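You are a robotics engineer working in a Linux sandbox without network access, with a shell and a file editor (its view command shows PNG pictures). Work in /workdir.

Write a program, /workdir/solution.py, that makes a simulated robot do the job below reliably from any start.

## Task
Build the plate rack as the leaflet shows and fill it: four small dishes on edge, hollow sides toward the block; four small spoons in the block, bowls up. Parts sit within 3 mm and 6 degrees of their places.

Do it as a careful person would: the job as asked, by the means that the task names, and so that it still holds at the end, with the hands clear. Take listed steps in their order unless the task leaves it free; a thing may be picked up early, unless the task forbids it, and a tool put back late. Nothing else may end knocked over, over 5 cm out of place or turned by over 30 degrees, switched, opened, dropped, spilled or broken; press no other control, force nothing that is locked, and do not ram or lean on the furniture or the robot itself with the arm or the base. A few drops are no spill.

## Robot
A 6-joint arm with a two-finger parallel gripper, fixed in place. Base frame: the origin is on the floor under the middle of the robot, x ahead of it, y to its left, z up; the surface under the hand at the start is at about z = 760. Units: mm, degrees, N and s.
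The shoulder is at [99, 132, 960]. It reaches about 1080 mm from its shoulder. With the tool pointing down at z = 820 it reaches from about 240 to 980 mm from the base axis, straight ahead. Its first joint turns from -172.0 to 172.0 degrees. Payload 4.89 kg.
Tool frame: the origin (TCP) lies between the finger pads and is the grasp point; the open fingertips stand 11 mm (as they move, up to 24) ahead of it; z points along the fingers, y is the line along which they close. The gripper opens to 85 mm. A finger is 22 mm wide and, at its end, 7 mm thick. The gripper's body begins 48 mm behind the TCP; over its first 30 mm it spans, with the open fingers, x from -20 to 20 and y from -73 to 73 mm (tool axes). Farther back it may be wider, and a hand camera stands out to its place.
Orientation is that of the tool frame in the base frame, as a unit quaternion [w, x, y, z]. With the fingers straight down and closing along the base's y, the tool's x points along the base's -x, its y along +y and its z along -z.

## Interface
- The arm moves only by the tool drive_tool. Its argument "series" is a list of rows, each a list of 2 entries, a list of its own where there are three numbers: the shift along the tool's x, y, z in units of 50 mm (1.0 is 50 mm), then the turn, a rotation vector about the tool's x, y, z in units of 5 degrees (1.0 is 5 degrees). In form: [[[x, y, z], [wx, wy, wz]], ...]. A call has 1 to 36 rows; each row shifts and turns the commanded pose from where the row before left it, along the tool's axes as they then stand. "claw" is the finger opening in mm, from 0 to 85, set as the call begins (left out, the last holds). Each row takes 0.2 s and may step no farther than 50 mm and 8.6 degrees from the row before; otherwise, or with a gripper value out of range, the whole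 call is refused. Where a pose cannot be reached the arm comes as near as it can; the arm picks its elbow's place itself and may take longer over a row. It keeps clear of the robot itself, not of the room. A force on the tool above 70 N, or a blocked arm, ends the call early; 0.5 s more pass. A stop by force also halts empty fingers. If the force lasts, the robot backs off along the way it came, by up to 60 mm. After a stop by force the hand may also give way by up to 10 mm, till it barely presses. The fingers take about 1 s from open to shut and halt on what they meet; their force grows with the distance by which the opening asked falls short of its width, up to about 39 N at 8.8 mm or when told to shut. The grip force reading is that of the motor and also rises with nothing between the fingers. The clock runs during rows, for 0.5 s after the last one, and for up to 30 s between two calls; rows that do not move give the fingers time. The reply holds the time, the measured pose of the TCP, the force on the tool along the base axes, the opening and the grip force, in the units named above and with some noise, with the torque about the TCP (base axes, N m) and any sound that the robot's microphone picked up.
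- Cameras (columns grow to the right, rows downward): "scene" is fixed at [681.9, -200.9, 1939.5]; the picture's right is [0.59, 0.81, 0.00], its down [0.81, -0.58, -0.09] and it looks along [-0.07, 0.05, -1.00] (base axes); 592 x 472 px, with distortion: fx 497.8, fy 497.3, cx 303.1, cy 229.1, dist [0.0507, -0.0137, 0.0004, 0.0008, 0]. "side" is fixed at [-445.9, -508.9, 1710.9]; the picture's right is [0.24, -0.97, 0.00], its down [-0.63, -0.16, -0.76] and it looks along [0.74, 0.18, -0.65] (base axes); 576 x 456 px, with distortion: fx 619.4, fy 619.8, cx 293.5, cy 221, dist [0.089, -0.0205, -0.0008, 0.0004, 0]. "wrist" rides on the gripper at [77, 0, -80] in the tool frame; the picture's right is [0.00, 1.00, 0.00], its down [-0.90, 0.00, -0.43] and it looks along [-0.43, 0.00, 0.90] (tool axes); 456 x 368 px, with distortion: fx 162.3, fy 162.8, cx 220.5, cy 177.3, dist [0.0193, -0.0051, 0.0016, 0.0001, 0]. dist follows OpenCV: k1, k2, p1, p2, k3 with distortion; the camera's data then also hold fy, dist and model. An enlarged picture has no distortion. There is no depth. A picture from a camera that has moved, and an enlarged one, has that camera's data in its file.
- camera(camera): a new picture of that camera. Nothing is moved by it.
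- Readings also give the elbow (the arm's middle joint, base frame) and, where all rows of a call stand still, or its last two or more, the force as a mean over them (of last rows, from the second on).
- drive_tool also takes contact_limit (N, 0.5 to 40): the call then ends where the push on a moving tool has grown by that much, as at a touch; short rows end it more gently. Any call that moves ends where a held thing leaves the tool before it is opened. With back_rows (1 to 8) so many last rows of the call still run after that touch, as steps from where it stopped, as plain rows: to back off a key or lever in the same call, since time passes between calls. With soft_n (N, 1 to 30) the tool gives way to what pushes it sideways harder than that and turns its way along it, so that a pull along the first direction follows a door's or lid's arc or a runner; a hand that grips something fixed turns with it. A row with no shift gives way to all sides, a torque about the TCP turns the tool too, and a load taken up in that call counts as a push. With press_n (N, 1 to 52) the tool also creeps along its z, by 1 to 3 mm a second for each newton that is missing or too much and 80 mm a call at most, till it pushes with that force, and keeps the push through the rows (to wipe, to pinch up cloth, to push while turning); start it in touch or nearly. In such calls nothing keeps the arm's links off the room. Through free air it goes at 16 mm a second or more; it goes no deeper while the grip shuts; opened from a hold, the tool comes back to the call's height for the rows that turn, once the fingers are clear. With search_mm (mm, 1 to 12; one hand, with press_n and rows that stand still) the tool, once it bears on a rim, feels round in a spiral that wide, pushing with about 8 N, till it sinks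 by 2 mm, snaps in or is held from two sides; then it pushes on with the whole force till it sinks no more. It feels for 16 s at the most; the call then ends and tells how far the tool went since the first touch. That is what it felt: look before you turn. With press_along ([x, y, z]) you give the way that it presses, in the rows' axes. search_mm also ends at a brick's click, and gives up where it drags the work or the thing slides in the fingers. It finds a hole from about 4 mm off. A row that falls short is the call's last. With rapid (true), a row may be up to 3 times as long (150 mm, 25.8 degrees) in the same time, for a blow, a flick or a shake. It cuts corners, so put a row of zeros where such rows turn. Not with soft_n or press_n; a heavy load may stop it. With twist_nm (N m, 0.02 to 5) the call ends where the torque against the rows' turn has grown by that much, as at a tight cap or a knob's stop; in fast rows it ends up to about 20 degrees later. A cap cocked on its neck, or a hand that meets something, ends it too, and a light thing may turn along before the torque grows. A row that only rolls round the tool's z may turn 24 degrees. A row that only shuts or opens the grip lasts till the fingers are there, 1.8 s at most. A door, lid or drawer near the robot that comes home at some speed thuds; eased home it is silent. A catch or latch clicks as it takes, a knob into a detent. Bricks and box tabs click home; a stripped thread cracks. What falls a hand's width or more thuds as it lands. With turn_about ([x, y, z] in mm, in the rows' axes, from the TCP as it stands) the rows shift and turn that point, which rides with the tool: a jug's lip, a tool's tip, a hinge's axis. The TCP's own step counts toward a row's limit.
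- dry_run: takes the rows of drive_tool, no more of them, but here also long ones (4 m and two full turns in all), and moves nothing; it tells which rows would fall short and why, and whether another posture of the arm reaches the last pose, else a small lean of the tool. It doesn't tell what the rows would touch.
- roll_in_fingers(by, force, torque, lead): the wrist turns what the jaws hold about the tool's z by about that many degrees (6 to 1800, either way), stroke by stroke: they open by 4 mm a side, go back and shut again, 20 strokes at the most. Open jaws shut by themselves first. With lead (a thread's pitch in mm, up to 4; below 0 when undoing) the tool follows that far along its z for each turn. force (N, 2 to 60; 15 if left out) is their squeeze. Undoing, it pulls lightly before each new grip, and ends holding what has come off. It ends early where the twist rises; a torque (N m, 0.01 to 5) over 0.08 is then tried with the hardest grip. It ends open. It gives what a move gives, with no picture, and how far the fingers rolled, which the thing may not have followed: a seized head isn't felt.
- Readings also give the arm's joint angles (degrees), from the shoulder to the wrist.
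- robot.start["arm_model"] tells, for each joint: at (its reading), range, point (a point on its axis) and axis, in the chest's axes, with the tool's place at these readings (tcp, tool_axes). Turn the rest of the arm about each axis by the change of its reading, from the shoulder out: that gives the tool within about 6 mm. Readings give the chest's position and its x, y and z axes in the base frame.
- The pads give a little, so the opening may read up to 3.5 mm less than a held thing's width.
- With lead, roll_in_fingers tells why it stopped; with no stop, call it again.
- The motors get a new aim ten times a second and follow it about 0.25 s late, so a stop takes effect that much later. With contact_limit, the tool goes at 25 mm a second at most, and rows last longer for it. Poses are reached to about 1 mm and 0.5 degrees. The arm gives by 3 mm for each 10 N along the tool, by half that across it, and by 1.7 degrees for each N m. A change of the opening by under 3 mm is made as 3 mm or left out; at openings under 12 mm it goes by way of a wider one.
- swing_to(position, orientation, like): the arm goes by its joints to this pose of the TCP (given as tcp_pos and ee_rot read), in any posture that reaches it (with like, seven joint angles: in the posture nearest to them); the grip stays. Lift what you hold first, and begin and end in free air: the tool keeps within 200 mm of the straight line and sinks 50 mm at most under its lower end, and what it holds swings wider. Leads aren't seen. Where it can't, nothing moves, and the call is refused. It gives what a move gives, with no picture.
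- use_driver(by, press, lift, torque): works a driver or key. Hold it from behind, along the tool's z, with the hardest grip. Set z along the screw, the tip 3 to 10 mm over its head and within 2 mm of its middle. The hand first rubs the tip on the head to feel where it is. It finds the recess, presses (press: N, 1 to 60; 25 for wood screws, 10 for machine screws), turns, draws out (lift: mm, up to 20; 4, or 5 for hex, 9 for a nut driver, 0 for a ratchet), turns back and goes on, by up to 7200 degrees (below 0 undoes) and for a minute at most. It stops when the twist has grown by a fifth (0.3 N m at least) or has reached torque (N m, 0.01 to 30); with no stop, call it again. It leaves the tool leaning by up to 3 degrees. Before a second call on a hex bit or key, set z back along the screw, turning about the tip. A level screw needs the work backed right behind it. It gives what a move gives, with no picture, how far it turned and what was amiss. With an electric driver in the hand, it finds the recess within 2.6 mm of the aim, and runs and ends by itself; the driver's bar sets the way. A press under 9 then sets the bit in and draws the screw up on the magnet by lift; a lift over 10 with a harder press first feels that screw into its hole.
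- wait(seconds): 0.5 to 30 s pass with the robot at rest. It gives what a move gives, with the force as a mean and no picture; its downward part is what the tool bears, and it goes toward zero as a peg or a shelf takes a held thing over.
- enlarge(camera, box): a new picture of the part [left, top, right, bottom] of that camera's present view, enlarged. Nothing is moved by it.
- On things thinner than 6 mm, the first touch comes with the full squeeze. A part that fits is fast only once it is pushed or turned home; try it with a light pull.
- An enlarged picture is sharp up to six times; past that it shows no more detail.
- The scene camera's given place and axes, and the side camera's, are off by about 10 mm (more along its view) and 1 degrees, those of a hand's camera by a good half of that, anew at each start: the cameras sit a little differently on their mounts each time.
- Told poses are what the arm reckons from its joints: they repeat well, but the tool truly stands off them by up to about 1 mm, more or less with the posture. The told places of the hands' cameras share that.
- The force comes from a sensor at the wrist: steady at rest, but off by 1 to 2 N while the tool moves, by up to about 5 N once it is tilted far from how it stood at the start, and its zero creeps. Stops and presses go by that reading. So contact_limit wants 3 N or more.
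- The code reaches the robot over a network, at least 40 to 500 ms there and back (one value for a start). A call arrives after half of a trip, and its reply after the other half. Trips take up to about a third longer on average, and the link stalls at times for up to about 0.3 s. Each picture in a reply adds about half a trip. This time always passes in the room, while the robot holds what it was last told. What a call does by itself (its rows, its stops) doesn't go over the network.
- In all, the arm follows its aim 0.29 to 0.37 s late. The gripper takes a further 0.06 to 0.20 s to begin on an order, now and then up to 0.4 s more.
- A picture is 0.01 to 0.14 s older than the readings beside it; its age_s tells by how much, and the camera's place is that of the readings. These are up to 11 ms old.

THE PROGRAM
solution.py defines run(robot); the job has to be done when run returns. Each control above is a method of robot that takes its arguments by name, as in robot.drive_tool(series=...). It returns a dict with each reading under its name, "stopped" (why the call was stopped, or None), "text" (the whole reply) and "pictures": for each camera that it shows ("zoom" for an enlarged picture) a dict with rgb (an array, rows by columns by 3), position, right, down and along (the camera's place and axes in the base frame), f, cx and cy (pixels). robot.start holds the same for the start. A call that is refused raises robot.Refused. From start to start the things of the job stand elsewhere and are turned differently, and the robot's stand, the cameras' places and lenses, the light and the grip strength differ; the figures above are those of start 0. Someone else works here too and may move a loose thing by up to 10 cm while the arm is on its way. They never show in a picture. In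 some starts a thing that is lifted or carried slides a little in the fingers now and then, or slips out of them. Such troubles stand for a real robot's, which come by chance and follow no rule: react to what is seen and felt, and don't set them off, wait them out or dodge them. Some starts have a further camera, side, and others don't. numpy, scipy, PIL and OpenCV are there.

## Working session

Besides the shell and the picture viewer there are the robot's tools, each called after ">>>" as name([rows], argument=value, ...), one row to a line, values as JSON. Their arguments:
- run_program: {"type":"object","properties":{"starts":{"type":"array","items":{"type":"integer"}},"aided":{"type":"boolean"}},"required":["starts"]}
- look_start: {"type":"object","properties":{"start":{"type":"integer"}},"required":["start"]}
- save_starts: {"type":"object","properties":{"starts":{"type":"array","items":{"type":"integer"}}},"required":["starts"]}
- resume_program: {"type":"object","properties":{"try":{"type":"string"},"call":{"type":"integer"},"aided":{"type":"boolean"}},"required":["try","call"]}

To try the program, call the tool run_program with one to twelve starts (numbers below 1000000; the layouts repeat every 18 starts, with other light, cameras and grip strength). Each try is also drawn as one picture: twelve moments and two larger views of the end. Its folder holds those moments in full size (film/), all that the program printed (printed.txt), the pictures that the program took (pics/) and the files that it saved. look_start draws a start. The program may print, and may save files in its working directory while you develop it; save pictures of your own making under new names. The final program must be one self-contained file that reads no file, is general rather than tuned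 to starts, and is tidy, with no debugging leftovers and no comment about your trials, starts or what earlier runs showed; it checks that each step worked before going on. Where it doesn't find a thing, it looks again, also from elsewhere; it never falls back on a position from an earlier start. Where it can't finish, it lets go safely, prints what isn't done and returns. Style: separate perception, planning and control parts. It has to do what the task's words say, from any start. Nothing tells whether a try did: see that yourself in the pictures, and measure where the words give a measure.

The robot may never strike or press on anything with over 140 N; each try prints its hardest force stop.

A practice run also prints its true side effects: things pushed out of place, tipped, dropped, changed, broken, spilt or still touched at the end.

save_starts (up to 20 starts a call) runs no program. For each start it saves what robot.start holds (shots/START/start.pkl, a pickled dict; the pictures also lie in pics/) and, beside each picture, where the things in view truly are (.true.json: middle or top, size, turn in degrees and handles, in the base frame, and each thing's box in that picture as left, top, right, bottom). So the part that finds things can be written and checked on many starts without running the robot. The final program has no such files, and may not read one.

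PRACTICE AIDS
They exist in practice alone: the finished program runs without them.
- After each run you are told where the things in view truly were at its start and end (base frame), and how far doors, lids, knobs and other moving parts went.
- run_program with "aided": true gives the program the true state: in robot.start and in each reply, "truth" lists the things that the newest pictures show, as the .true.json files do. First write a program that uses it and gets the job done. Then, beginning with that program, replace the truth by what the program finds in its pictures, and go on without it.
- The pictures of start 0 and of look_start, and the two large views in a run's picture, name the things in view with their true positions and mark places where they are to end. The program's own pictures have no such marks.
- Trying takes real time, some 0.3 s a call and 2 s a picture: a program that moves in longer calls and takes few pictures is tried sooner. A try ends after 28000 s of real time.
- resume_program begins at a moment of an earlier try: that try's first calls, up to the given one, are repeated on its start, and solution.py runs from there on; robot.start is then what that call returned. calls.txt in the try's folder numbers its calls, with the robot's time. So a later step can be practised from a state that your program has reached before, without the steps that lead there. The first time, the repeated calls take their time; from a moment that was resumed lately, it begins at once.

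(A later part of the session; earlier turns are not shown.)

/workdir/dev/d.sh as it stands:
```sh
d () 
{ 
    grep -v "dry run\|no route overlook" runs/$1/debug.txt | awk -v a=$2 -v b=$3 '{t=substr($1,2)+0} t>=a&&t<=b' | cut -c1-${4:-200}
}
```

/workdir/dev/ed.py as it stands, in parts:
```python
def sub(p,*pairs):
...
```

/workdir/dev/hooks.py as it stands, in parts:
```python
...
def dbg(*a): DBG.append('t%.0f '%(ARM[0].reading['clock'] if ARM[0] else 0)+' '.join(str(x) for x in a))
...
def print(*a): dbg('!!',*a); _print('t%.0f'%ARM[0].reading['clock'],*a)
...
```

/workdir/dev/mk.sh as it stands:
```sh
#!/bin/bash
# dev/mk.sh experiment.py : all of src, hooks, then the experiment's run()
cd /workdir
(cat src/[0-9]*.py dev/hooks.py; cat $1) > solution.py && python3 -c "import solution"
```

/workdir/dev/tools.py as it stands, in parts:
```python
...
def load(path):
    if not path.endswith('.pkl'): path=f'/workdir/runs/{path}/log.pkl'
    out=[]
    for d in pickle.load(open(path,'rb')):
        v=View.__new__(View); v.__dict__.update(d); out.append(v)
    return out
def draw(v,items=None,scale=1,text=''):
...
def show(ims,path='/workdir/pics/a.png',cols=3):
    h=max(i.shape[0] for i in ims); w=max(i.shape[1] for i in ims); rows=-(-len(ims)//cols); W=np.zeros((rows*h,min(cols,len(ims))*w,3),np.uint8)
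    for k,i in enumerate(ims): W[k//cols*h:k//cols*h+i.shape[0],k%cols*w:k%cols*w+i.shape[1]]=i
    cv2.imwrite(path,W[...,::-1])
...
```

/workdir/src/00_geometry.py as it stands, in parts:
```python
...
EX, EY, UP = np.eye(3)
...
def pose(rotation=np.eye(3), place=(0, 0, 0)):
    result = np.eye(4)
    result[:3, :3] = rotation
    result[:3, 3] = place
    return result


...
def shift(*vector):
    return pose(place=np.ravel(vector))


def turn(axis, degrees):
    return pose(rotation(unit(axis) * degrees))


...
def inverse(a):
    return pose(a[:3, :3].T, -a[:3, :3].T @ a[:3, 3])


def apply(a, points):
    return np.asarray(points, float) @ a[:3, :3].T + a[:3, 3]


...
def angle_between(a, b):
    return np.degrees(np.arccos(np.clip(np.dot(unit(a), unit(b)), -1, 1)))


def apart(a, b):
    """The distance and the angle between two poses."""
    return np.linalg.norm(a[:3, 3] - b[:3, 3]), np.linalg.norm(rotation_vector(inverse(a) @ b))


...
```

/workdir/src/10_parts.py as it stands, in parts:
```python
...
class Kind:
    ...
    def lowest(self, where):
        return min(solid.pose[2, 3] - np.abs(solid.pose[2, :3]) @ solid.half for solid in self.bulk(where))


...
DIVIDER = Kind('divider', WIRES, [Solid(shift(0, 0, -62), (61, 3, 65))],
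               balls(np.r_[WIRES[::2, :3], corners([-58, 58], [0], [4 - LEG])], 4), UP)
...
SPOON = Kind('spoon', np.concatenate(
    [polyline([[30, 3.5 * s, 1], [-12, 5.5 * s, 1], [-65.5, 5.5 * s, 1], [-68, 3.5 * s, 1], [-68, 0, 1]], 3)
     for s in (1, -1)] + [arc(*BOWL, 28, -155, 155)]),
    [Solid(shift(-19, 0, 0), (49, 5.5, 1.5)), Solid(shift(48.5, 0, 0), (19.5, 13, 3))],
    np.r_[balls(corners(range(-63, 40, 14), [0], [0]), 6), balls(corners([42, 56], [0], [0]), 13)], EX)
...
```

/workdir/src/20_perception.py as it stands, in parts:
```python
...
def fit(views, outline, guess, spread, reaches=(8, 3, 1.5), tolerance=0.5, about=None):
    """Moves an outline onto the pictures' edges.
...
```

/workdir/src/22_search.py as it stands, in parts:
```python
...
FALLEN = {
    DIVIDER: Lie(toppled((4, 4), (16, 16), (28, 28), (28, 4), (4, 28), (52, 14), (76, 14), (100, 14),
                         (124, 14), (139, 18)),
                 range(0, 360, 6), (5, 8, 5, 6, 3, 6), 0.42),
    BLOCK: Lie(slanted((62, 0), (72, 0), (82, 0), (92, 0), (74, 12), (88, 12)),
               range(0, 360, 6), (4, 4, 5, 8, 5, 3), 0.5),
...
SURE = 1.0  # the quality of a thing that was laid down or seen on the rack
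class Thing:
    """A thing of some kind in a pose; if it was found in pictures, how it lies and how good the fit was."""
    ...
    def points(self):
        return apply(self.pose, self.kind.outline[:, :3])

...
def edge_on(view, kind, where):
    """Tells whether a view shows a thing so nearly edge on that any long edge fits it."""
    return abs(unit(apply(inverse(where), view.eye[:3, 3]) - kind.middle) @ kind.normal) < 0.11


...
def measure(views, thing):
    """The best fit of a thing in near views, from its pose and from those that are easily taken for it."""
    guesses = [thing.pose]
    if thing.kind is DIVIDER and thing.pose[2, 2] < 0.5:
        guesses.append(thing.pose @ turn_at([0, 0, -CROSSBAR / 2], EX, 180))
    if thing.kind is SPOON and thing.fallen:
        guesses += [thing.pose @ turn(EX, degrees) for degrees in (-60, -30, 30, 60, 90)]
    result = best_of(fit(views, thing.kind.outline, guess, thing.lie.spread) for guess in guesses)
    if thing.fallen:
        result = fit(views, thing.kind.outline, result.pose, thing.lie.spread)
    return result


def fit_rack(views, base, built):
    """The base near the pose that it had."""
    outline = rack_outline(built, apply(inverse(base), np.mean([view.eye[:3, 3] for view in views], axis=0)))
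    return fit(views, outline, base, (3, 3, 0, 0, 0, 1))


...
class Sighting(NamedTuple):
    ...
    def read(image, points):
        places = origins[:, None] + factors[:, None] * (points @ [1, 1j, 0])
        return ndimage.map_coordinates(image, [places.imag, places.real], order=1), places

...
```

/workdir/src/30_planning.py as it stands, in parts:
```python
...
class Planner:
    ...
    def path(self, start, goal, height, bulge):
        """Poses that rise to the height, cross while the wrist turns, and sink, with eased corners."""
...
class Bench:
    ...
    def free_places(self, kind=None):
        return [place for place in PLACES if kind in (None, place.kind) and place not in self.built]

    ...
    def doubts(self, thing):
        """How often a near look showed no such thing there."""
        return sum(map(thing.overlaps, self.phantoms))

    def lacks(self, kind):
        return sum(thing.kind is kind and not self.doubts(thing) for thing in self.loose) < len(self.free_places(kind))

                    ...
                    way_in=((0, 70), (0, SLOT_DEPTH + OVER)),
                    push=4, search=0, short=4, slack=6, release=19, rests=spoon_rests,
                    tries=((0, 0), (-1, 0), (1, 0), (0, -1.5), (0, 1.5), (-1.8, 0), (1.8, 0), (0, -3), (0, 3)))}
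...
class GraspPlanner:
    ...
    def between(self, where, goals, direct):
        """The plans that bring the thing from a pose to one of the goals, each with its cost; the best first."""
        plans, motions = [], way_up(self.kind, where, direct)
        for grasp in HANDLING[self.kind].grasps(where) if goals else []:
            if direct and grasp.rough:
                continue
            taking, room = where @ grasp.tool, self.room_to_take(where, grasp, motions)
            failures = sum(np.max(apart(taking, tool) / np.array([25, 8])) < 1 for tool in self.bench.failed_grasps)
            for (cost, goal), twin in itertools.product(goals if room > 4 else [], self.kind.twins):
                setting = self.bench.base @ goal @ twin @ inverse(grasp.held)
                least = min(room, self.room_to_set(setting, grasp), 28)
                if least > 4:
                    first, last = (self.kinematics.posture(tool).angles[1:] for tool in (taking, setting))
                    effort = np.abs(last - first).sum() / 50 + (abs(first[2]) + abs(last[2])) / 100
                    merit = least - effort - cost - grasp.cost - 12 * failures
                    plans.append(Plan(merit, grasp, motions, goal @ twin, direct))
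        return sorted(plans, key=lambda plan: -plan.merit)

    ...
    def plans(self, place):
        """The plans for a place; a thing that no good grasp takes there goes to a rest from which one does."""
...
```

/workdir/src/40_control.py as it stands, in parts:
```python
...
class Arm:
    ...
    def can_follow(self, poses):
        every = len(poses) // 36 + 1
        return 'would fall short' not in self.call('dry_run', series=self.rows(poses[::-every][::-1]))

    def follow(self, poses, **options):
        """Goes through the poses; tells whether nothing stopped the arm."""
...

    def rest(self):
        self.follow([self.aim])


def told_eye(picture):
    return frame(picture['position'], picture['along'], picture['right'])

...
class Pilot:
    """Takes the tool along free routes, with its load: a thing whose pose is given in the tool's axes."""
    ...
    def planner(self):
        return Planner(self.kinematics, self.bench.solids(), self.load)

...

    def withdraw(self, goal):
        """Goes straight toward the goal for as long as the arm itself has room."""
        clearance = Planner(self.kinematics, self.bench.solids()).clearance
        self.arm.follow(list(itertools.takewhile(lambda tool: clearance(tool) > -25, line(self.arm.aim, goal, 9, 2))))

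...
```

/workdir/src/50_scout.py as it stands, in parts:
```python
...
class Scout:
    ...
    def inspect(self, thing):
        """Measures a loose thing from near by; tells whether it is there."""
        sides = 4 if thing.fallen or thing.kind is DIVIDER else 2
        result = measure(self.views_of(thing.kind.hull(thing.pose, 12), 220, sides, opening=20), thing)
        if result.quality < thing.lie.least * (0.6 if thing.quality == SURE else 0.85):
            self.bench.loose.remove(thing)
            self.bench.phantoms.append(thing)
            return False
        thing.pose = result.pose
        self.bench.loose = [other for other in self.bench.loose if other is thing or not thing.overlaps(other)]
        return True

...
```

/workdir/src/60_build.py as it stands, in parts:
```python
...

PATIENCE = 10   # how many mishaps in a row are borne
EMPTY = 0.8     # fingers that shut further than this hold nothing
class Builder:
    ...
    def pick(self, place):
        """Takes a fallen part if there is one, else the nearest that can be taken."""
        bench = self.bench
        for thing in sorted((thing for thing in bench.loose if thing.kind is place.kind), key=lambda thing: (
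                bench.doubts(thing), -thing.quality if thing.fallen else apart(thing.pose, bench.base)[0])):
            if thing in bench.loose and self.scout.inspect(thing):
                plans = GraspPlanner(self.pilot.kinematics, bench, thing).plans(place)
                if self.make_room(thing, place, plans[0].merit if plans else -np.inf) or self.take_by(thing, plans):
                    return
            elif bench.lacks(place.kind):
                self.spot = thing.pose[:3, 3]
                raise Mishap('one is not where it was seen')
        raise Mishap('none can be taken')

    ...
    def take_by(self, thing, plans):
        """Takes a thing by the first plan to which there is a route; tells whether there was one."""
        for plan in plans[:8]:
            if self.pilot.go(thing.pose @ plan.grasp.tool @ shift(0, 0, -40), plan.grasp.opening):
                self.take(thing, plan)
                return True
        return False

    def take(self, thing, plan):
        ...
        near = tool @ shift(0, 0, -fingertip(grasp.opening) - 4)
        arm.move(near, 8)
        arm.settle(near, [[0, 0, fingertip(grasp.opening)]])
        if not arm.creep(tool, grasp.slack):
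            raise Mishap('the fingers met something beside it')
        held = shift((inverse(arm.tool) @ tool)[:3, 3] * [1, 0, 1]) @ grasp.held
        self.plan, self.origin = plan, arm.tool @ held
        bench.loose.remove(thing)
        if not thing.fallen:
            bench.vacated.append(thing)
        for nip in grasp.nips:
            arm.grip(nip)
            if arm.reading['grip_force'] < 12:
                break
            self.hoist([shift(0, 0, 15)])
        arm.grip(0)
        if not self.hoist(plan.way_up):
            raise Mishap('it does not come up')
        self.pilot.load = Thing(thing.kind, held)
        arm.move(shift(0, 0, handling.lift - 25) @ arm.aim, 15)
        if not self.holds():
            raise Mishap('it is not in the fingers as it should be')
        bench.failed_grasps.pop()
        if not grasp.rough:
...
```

View /workdir/pics/a.png

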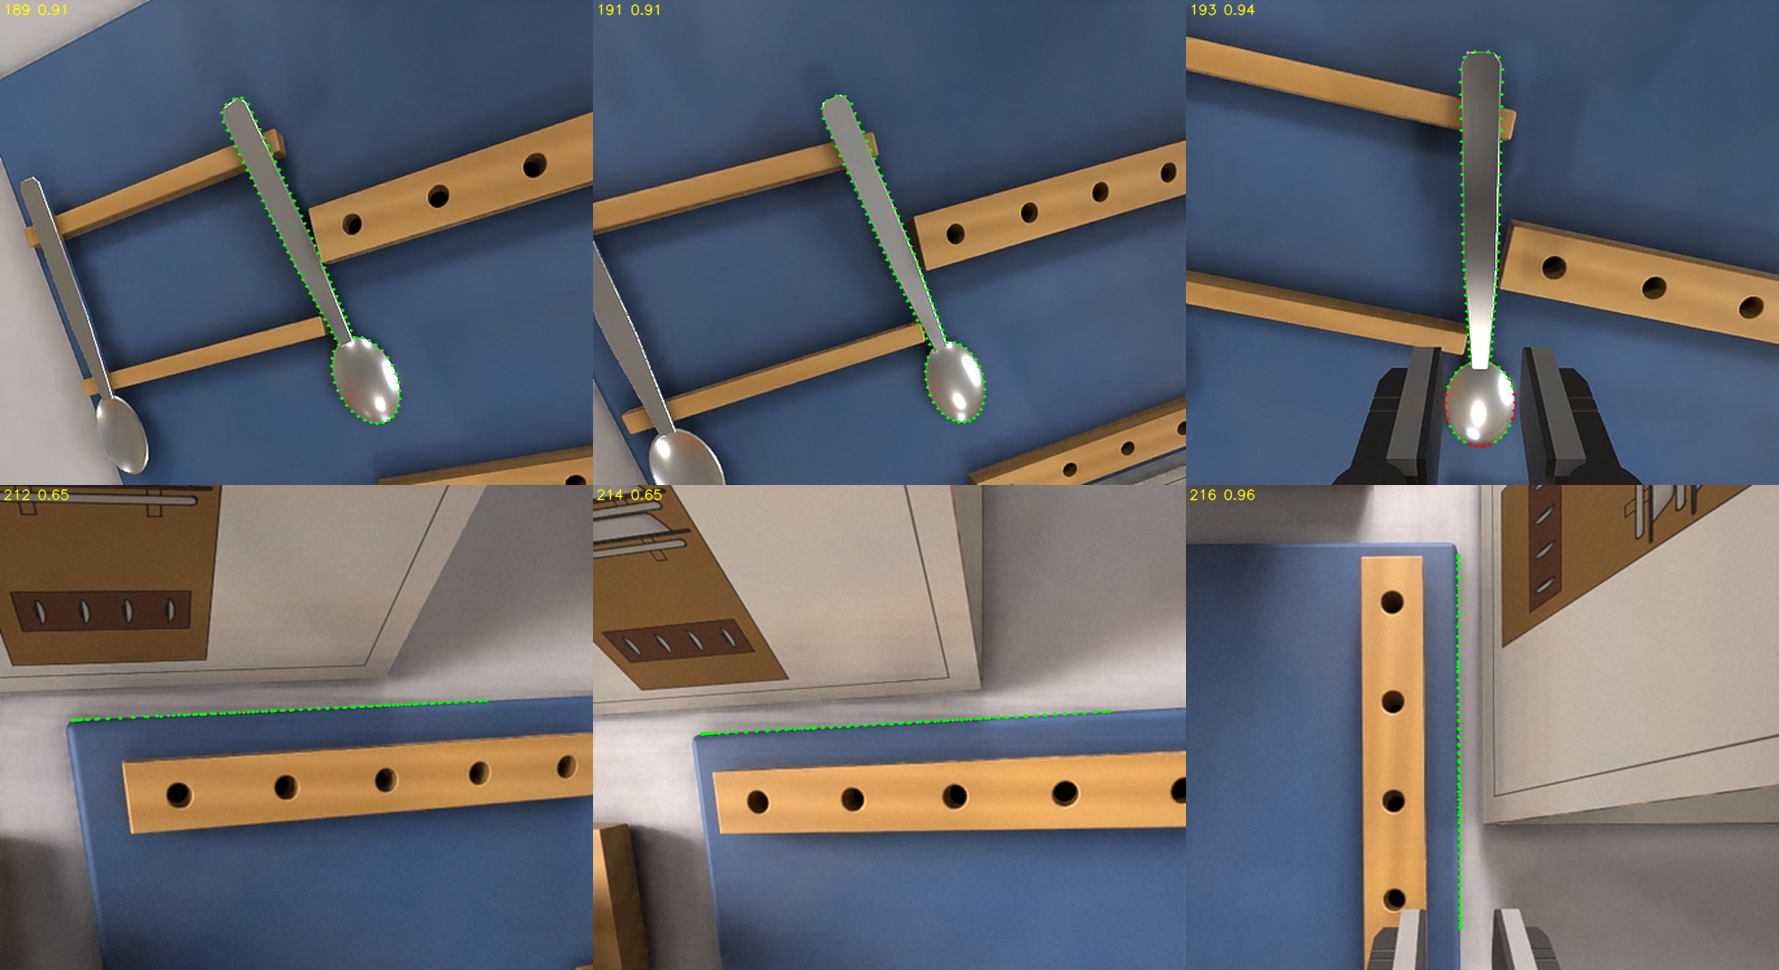

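```bash
cd /workdir; source dev/d.sh; d 044_start75 440 1500 190 | grep -E "take|creep F|!!|inspect|stock|grip 0|no route [^v]|lay_down|review"; echo; d 044_start69 600 1200 190 | grep -E "take|creep F|!!|inspect|stock|grip 0|no route [^v]|lay_down"; python3 - <<'E'
exec(open('/workdir/dev/tools.py').read().split("if __name__")[0])
ims=[]
for run,ts in (('044_start75',(600,1020,1350)),('044_start69',(770,950,1130))):
    L=load(run)
    for t in ts:
        i=[i for i,v in enumerate(L) if v.clock<t+20 and v.caller=='views_of' and v.fits and len(v.fits[0][0])==len(DIVIDER.outline)][-1]; ims.append(draw(L[i],None,1.3,'%d t%d'%(i,L[i].clock)))
show(ims)
E
```

```text
t448 grip 0 [ 325.  -453.4  900.3] F [-0.41, 0.56, 1.13] w 5.7 g 33.5  
t451 !! Divider: it is not in the fingers as it should be.
t496   review divider [71, 72] xxx-- 0.56 0.52 0.51 0.10 0.06
t561   stock 10s dis 0.85(695,-2,785) blo 0.85(343,-251,824) dis 0.78(837,-146,785) dis 0.78(811,116,785) spo 0.83(201,-510,779) dis 0.75(987,-36,782) spo 0.82(246,-464,779) spo 0.78(179,-53
t590   fit inspect divider* [87, 88, 89, 90] q0.61 n315 [-0.  8. -2.] [-7. -0. -1.] [ 302. -476.  896.] tilt 17
t616   fit inspect divider [91, 92, 93, 94] q0.18 n283 [ 2.  3. 11.] [-3.  0. -0.] [ 315. -451.  901.] tilt 2
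t639   fit inspect divider [95, 96, 97, 98] q0.42 n280 [-3.  0.  1.] [-0.  0. -1.] [ 302. -479.  895.] tilt 2
t639 !! Divider: none can be taken.
t684   review divider [104, 105] xxx-- 0.58 0.52 0.50 0.11 0.06
t749   stock 7s dis 0.85(696,-2,784) blo 0.85(343,-251,825) dis 0.79(838,-146,783) dis 0.79(811,116,785) spo 0.83(201,-509,779) spo 0.81(246,-464,779) dis 0.74(987,-36,782) spo 0.78(179,-532
t775   fit inspect divider* [120, 121, 122, 123] q0.61 n315 [-1.  1. -1.] [-0. -1. -0.] [ 302. -476.  896.] tilt 17
t778 == take divider w 20.4  merit 17 direct z [ 0.   -0.41 -0.91] at [0. 3. 6.]
t791 grip 0 [ 302.5 -475.   903. ] F [-0.42, -0.18, 1.87] w 9.9 g 35.6  
t850   review divider [130, 131] xxxx- 0.56 0.48 0.48 0.48 0.07
t892   fit inspect divider* [134, 135, 136, 137] q0.18 n285 [-4.  5. -6.] [-3. -4. -1.] [ 388. -468.  885.] tilt 9
t892 !! Divider: one is not where it was seen.
t940   review divider [143, 144] xxxx- 0.56 0.47 0.45 0.50 0.08
t1005   stock 8s dis 0.84(696,-2,784) blo 0.85(343,-251,825) dis 0.78(811,116,784) dis 0.78(838,-146,784) spo 0.84(224,-487,778) spo 0.83(246,-464,778) spo 0.83(201,-509,778) dis 0.74(988,-3
t1031   fit inspect divider* [159, 160, 161, 162] q0.78 n316 [ 1. -1.  0.] [1. 0. 0.] [ 564. -212.  791.] tilt 87
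t1051   fit inspect divider [163, 164, 165, 166] q0.18 n280 [-0. -2.  3.] [-1. -0.  1.] [ 508. -179.  894.] tilt 1
t1051 !! Divider: none can be taken.
t1099   review divider [172, 173] xxxx- 0.56 0.48 0.47 0.52 0.07
t1164   stock 9s dis 0.85(695,-2,785) div* 0.78(564,-212,791) blo 0.85(343,-251,824) dis 0.79(838,-146,783) dis 0.78(811,116,785) spo 0.83(224,-487,779) spo 0.83(246,-464,779) spo 0.83(201,-
t1190   fit inspect divider* [188, 189, 190, 191] q0.78 n316 [ 1. -0.  0.] [1. 0. 0.] [ 564. -213.  791.] tilt 87
t1210   fit inspect divider [192, 193, 194, 195] q0.19 n281 [ 5. -4.  0.] [-0.  0.  0.] [ 512. -177.  891.] tilt 0
t1210 !! Divider: none can be taken.
t1257   review divider [201, 202] xxxx- 0.56 0.48 0.45 0.49 0.08
t1321   stock 9s dis 0.85(696,-2,785) div* 0.78(564,-212,791) blo 0.85(343,-251,824) dis 0.78(811,116,785) dis 0.78(838,-146,784) spo 0.84(224,-487,779) spo 0.83(247,-464,779) spo 0.83(201,-
t1348   fit inspect divider* [217, 218, 219, 220] q0.77 n316 [ 0. -1.  0.] [1. 0. 1.] [ 564. -213.  791.] tilt 87
t1361   fit inspect block [221, 222] q0.93 n256 [1. 0. 1.] [-0. -0. -0.] [ 344. -251.  826.] tilt 6
t1369 == take block w 57.6  merit 25 rest [ 270. -140.] z [ 0.  0. -1.] at [ 0.  0. -4.]
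t1383 grip 0 [ 343.2 -251.3  821. ] F [0.7, 0.35, 0.71] w 39.9 g 34.8  
t1387 == lay_down  w 39.9 
t1400   creep False [ 0.03 -0.13 10.75] F [-0.3, 0.4, 1.6]
t1422   fit inspect divider* [227, 228, 229, 230] q0.79 n316 [ 0. -0.  0.] [ 0. -0. -0.] [ 564. -212.  791.] tilt 87
t1428 == take divider w 16.5  merit -2 rest [  80. -100.] z [ 0. -1. -0.] at [-28.  16. -80.]
t1437 grip 0 [ 527.6 -289.4  804.8] F [0.08, -0.33, 0.58] w 6.0 g 34.1  
t1441 == lay_down  w 6.0 
t1458   creep False [-0.32 -0.25  6.48] F [0.0, -0.4, 1.1]
t1481   fit inspect divider* [235, 236, 237, 238] q0.82 n316 [ 0.  0. -1.] [1. 0. 0.] [ 418. -220.  783.] tilt 91
t1488 == take divider w 15.9  merit 9 direct z [ 0.   -0.91 -0.42] at [0. 8. 4.]
t1496 grip 0 [ 414.8 -218.   789.6] F [-0.94, -0.09, 2.2] w 5.7 g 33.8  

t602 grip 0 [ 407.6 -510.4  900.7] F [-0.93, 0.18, -0.4] w 5.6 g 34.7  
t610 !! Divider: the arm was stopped: stopped in row 13: the held thing left the tool; the commanded pose is now the measured one.
t735   stock 7s dis 0.79(788,-43,785) dis 0.76(905,73,784) dis 0.75(905,-160,784) spo 0.80(331,-521,779) blo 0.77(372,-372,827) spo 0.78(308,-543,779) spo 0.78(353,-498,779) spo 0.76(286,-56
t762   fit inspect divider* [100, 101, 102, 103] q0.71 n316 [-0. -0.  1.] [1. 0. 0.] [ 466. -506.  784.] tilt 89
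t767 == take divider w 16.4  merit 2 direct z [ 0.   -0.91 -0.42] at [0. 8. 4.]
t779   creep False [-6.38 -3.96 15.94] F [0.3, -0.1, -0.3]
t779 !! Divider: the fingers met something beside it.
t911   stock 8s dis 0.79(788,-43,784) dis 0.76(905,73,784) dis 0.75(905,-160,784) div* 0.69(467,-505,784) spo 0.81(332,-521,779) blo 0.78(373,-372,827) spo 0.79(309,-543,780) spo 0.79(355,-4
t940   fit inspect divider* [126, 127, 128, 129] q0.70 n316 [-0. -0.  0.] [1. 0. 0.] [ 467. -506.  784.] tilt 89
t951 == take divider w 16.0  merit 2 direct z [ 0.   -0.91 -0.42] at [28.  8.  4.]
t958   creep False [-5.65 -3.55 14.08] F [0.3, 0.3, 0.0]
t958 !! Divider: the fingers met something beside it.
t1084   stock 10s dis 0.79(788,-43,784) dis 0.76(905,73,784) dis 0.75(905,-160,784) div* 0.69(467,-505,784) spo 0.80(332,-521,780) blo 0.77(373,-372,828) spo 0.79(309,-543,780) spo 0.78(354,
t1115   fit inspect divider* [152, 153, 154, 155] q0.71 n316 [-0. -1.  0.] [ 1. -0. -0.] [ 467. -506.  784.] tilt 89
t1127 == take divider w 16.4  merit -53 rest [  80. -100.] z [ 0. -1. -0.] at [28. 16.  0.]
t1142 grip 0 [ 486.7 -520.7  808. ] F [-0.82, 0.17, -1.6] w 6.0 g 35.5  
t1146 == lay_down  w 6.0 
t1186   fit inspect divider* [160, 161, 162, 163] q0.81 n316 [1. 0. 0.] [0. 0. 0.] [ 501. -242.  783.] tilt 90
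t1193 == take divider w 16.0  merit 12 direct z [ 0.   -0.82 -0.57] at [0. 7. 5.]
```

View /workdir/pics/a.png

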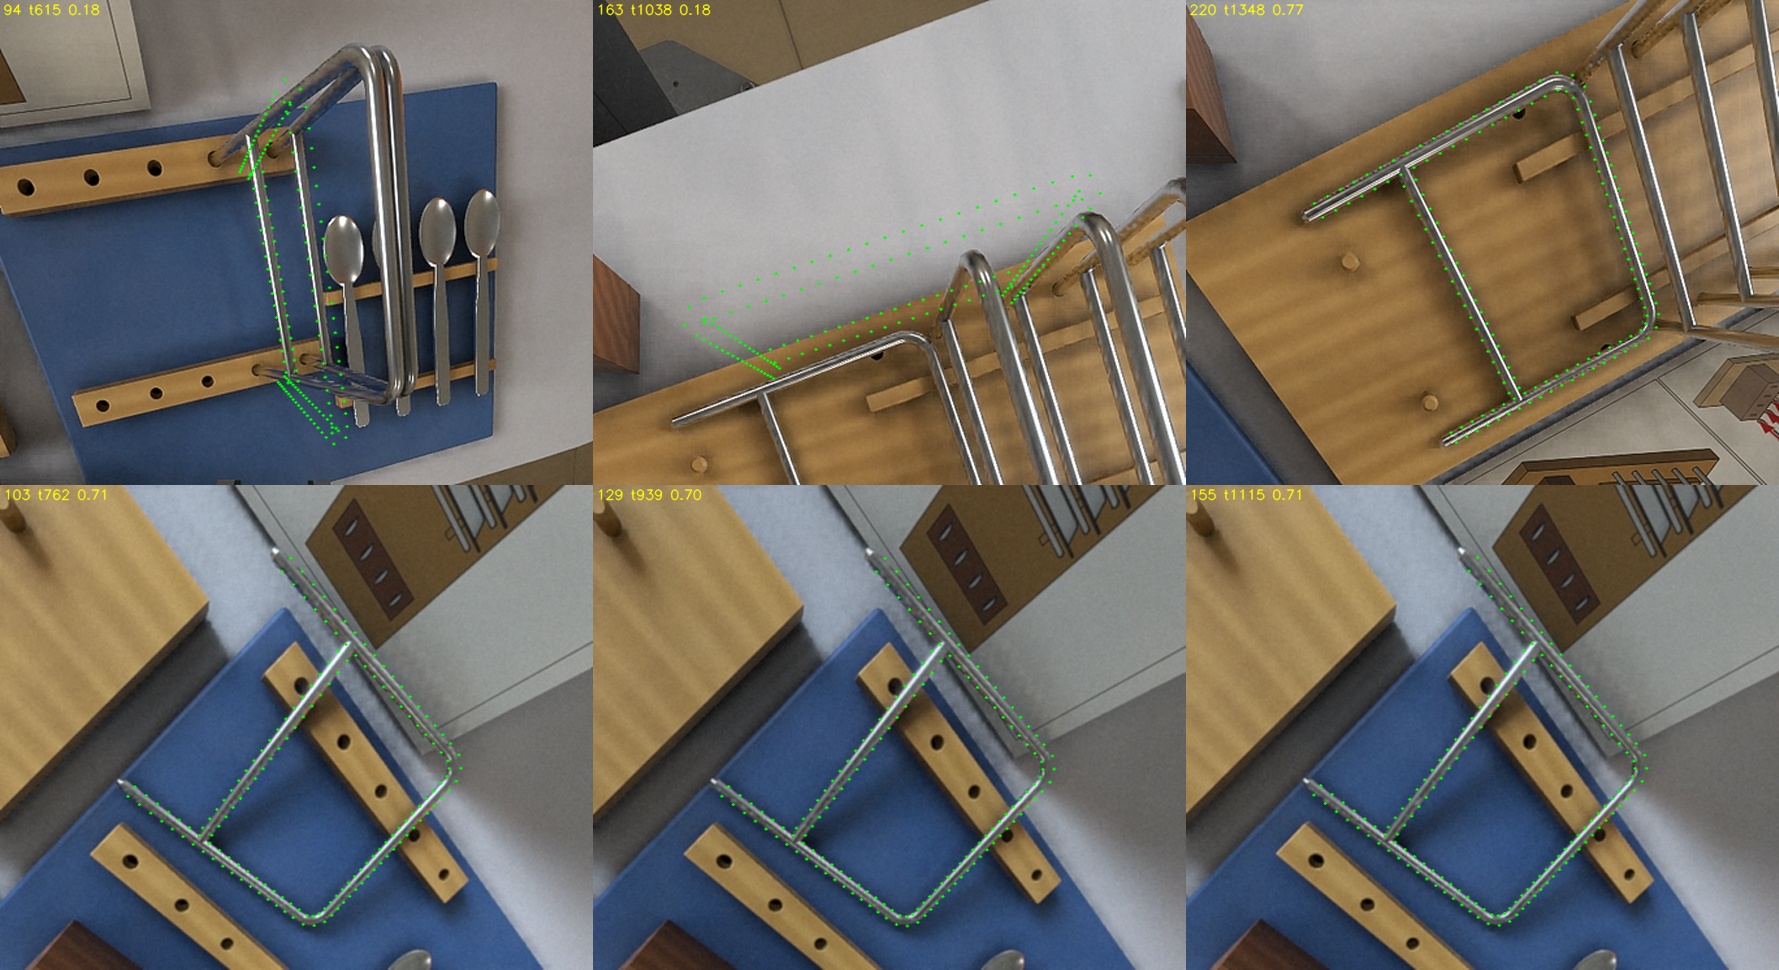

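```bash
cd /workdir; python3 - <<'E'
import sys; sys.path.insert(0,'dev')
from ed import sub
sub('src/40_control.py',
('''    def rest(self):
        self.follow([self.aim])
''','''    def rest(self):
        """Lets the arm come to rest; if it has fallen short, it goes on from where it is."""
        self.follow([self.aim])
        if apart(self.aim, self.tool)[0] > 5:
            self.aim = self.tool
'''),
('''    def withdraw(self''','''    def reaches(self, goal):
        """Tells whether the robot itself finds that the tool can come down to the goal."""
        over = shift(0, 0, 100) @ goal
        return self.arm.can_follow(self.planner.path(self.arm.aim, over, -np.inf, 0) + [goal])

    def withdraw(self'''))
sub('src/60_build.py',
("PATIENCE = 10 ","PATIENCE = 14 "),
(('        """Takes a fallen part if there is one','            if thing in bench.loose and self.scout.inspect'),
'''        """Takes a fallen part if the others are too few, else the nearest that can be taken."""
        bench = self.bench
        things = [thing for thing in bench.loose if thing.kind is place.kind]
        enough = sum(not thing.fallen for thing in things) >= len(bench.free_places(place.kind))

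        def rank(thing):
            order = -thing.quality if thing.fallen else apart(thing.pose, bench.base)[0]
            return bench.doubts(thing), thing.fallen == enough, order

        for thing in sorted(things, key=rank):
'''),
('''        """Takes a thing by the first plan to which there is a route; tells whether there was one."""
        for plan in plans[:8]:
''','''        """Takes a thing by the first plan to which there is a route, at best one whose goal is surely in reach.

        Tells whether there was one.
        """
        sure = (plan for plan in plans[:8] if self.pilot.reaches(self.bench.base @ plan.goal @ inverse(plan.grasp.held)))
        for plan in itertools.chain(sure, plans[:8]):
'''))
sub('src/30_planning.py',
("push=4, search=0, short=4, slack=6,","push=4, search=0, short=4, slack=16,"),
("""            failures = sum(np.max(apart(taking, tool) / np.array([25, 8])) < 1 for tool in self.bench.failed_grasps)
""","""            failures = self.bench.failures(taking) + 0.6 * self.bench.failures(taking @ turn(UP, 180))
"""),
('''    def lacks(self''','''    def failures(self, tool):
        """How often a grasp with the tool about there came to nothing."""
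        gaps = (apart(tool, other) for other in self.failed_grasps)
        return sum(distance < 25 and angle < 8 for distance, angle in gaps)

    def lacks(self'''))
sub('src/22_search.py',
('''    if thing.fallen:
        result = fit(views, thing.kind.outline, result.pose, thing.lie.spread)
    return result
''','''    if not thing.fallen:
        return result
    if thing.kind is SPOON:
        views = [view for view in views if not edge_on(view, SPOON, result.pose)]
    if len(views) < 2:
        return result._replace(quality=0.0)
    return fit(views, thing.kind.outline, result.pose, thing.lie.spread)
'''))
E
awk 'length>120 {print FILENAME":"FNR": "$0}' src/[0-9]*.py; cat > dev/t56.py <<'E'
exec(open('/workdir/dev/tools.py').read().split("if __name__")[0])
L=load('044_start73')
for idx in ([212,213,214,215],[238,239,240,241],[201,202,203,204]):
    V=[L[i] for i in idx]; T=V[0].fits[0][1]; r=measure(V,Thing(SPOON,T,FALLEN[SPOON]))
    print(idx,'%.2f'%r.quality,r.pose[:3,3],angle_between(r.pose[:3,2],UP),[edge_on(v,SPOON,r.pose) for v in V],SPOON.lowest(r.pose))
E
python3 dev/t56.py
```

```text
src/60_build.py:133:         sure = (plan for plan in plans[:8] if self.pilot.reaches(self.bench.base @ plan.goal @ inverse(plan.grasp.held)))
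[212, 213, 214, 215] 0.61 [ 423.48 -463.92  759.31] 103.00635228189022 [np.False_, np.True_, np.False_, np.False_] 745.4834431761966
[238, 239, 240, 241] 0.63 [ 423.73 -467.23  759.1 ] 75.90571519874483 [np.False_, np.False_, np.False_, np.True_] 746.136539199308
[201, 202, 203, 204] 0.81 [ 218.2  -487.51  779.82] 4.542412197738198 [np.False_, np.False_, np.False_, np.False_] 775.560036779166
```

```bash
cd /workdir; python3 - <<'E'
import sys; sys.path.insert(0,'dev')
from ed import sub
sub('src/22_search.py',
(("    if not thing.fallen:\n        return result","def fit_rack"),'''    return fit(views, thing.kind.outline, result.pose, thing.lie.spread) if thing.fallen else result


'''))
sub('src/50_scout.py',
("        if result.quality < thing.lie.least * (0.6 if thing.quality == SURE else 0.85):",
"""        buried = Thing(thing.kind, result.pose).points[:, 2].min() < self.bench.table - 7
        if buried or result.quality < thing.lie.least * (0.6 if thing.quality == SURE else 0.85):"""))
sub('src/60_build.py',
("""        sure = (plan for plan in plans[:8] if self.pilot.reaches(self.bench.base @ plan.goal @ inverse(plan.grasp.held)))
        for plan in itertools.chain(sure, plans[:8]):
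""","""        base, plans = self.bench.base, plans[:8]
        sure = (plan for plan in plans if self.pilot.reaches(base @ plan.goal @ inverse(plan.grasp.held)))
        for plan in itertools.chain(sure, plans):
"""))
s=open('dev/hooks.py').read()
s+='''_reaches=Pilot.reaches
def reaches(self,goal):
    r=_reaches(self,goal)
    if not r: dbg('  unreachable',goal[:3,3],goal[:3,2])
    return r
Pilot.reaches=reaches
'''
open('dev/hooks.py','w').write(s)
E
python3 - <<'E'
exec(open('/workdir/dev/tools.py').read().split("if __name__")[0])
import re
# how low do true near fits go?
lows={}
for r in sorted(glob.glob('/workdir/runs/04[0-4]_*')):
    try: L=load(os.path.basename(r))
    except Exception as e: continue
    seen=None
    for v in L:
        if v.caller=='views_of' and len(v.fits)==1 and v.fits[0][2]>0.4:
            rows,T,q=v.fits[0]
            if seen is not None and np.allclose(seen,T): continue
            seen=T; z=apply(T,rows[:,:3])[:,2].min()
            if z<759: print(os.path.basename(r),v.index,len(rows),'%.2f %.1f'%(q,z))
E
```

```text
044_start73 212 96 0.65 746.5
044_start73 238 96 0.57 745.9
```

```bash
cd /workdir; bash dev/mk.sh dev/none.py; rm -rf runs/032_* runs/034_* runs/037_* runs/038_* runs/039_*; df -h /workdir | tail -1
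```

```text
/dev/vda        252G  8.8G   73G  11% /
```

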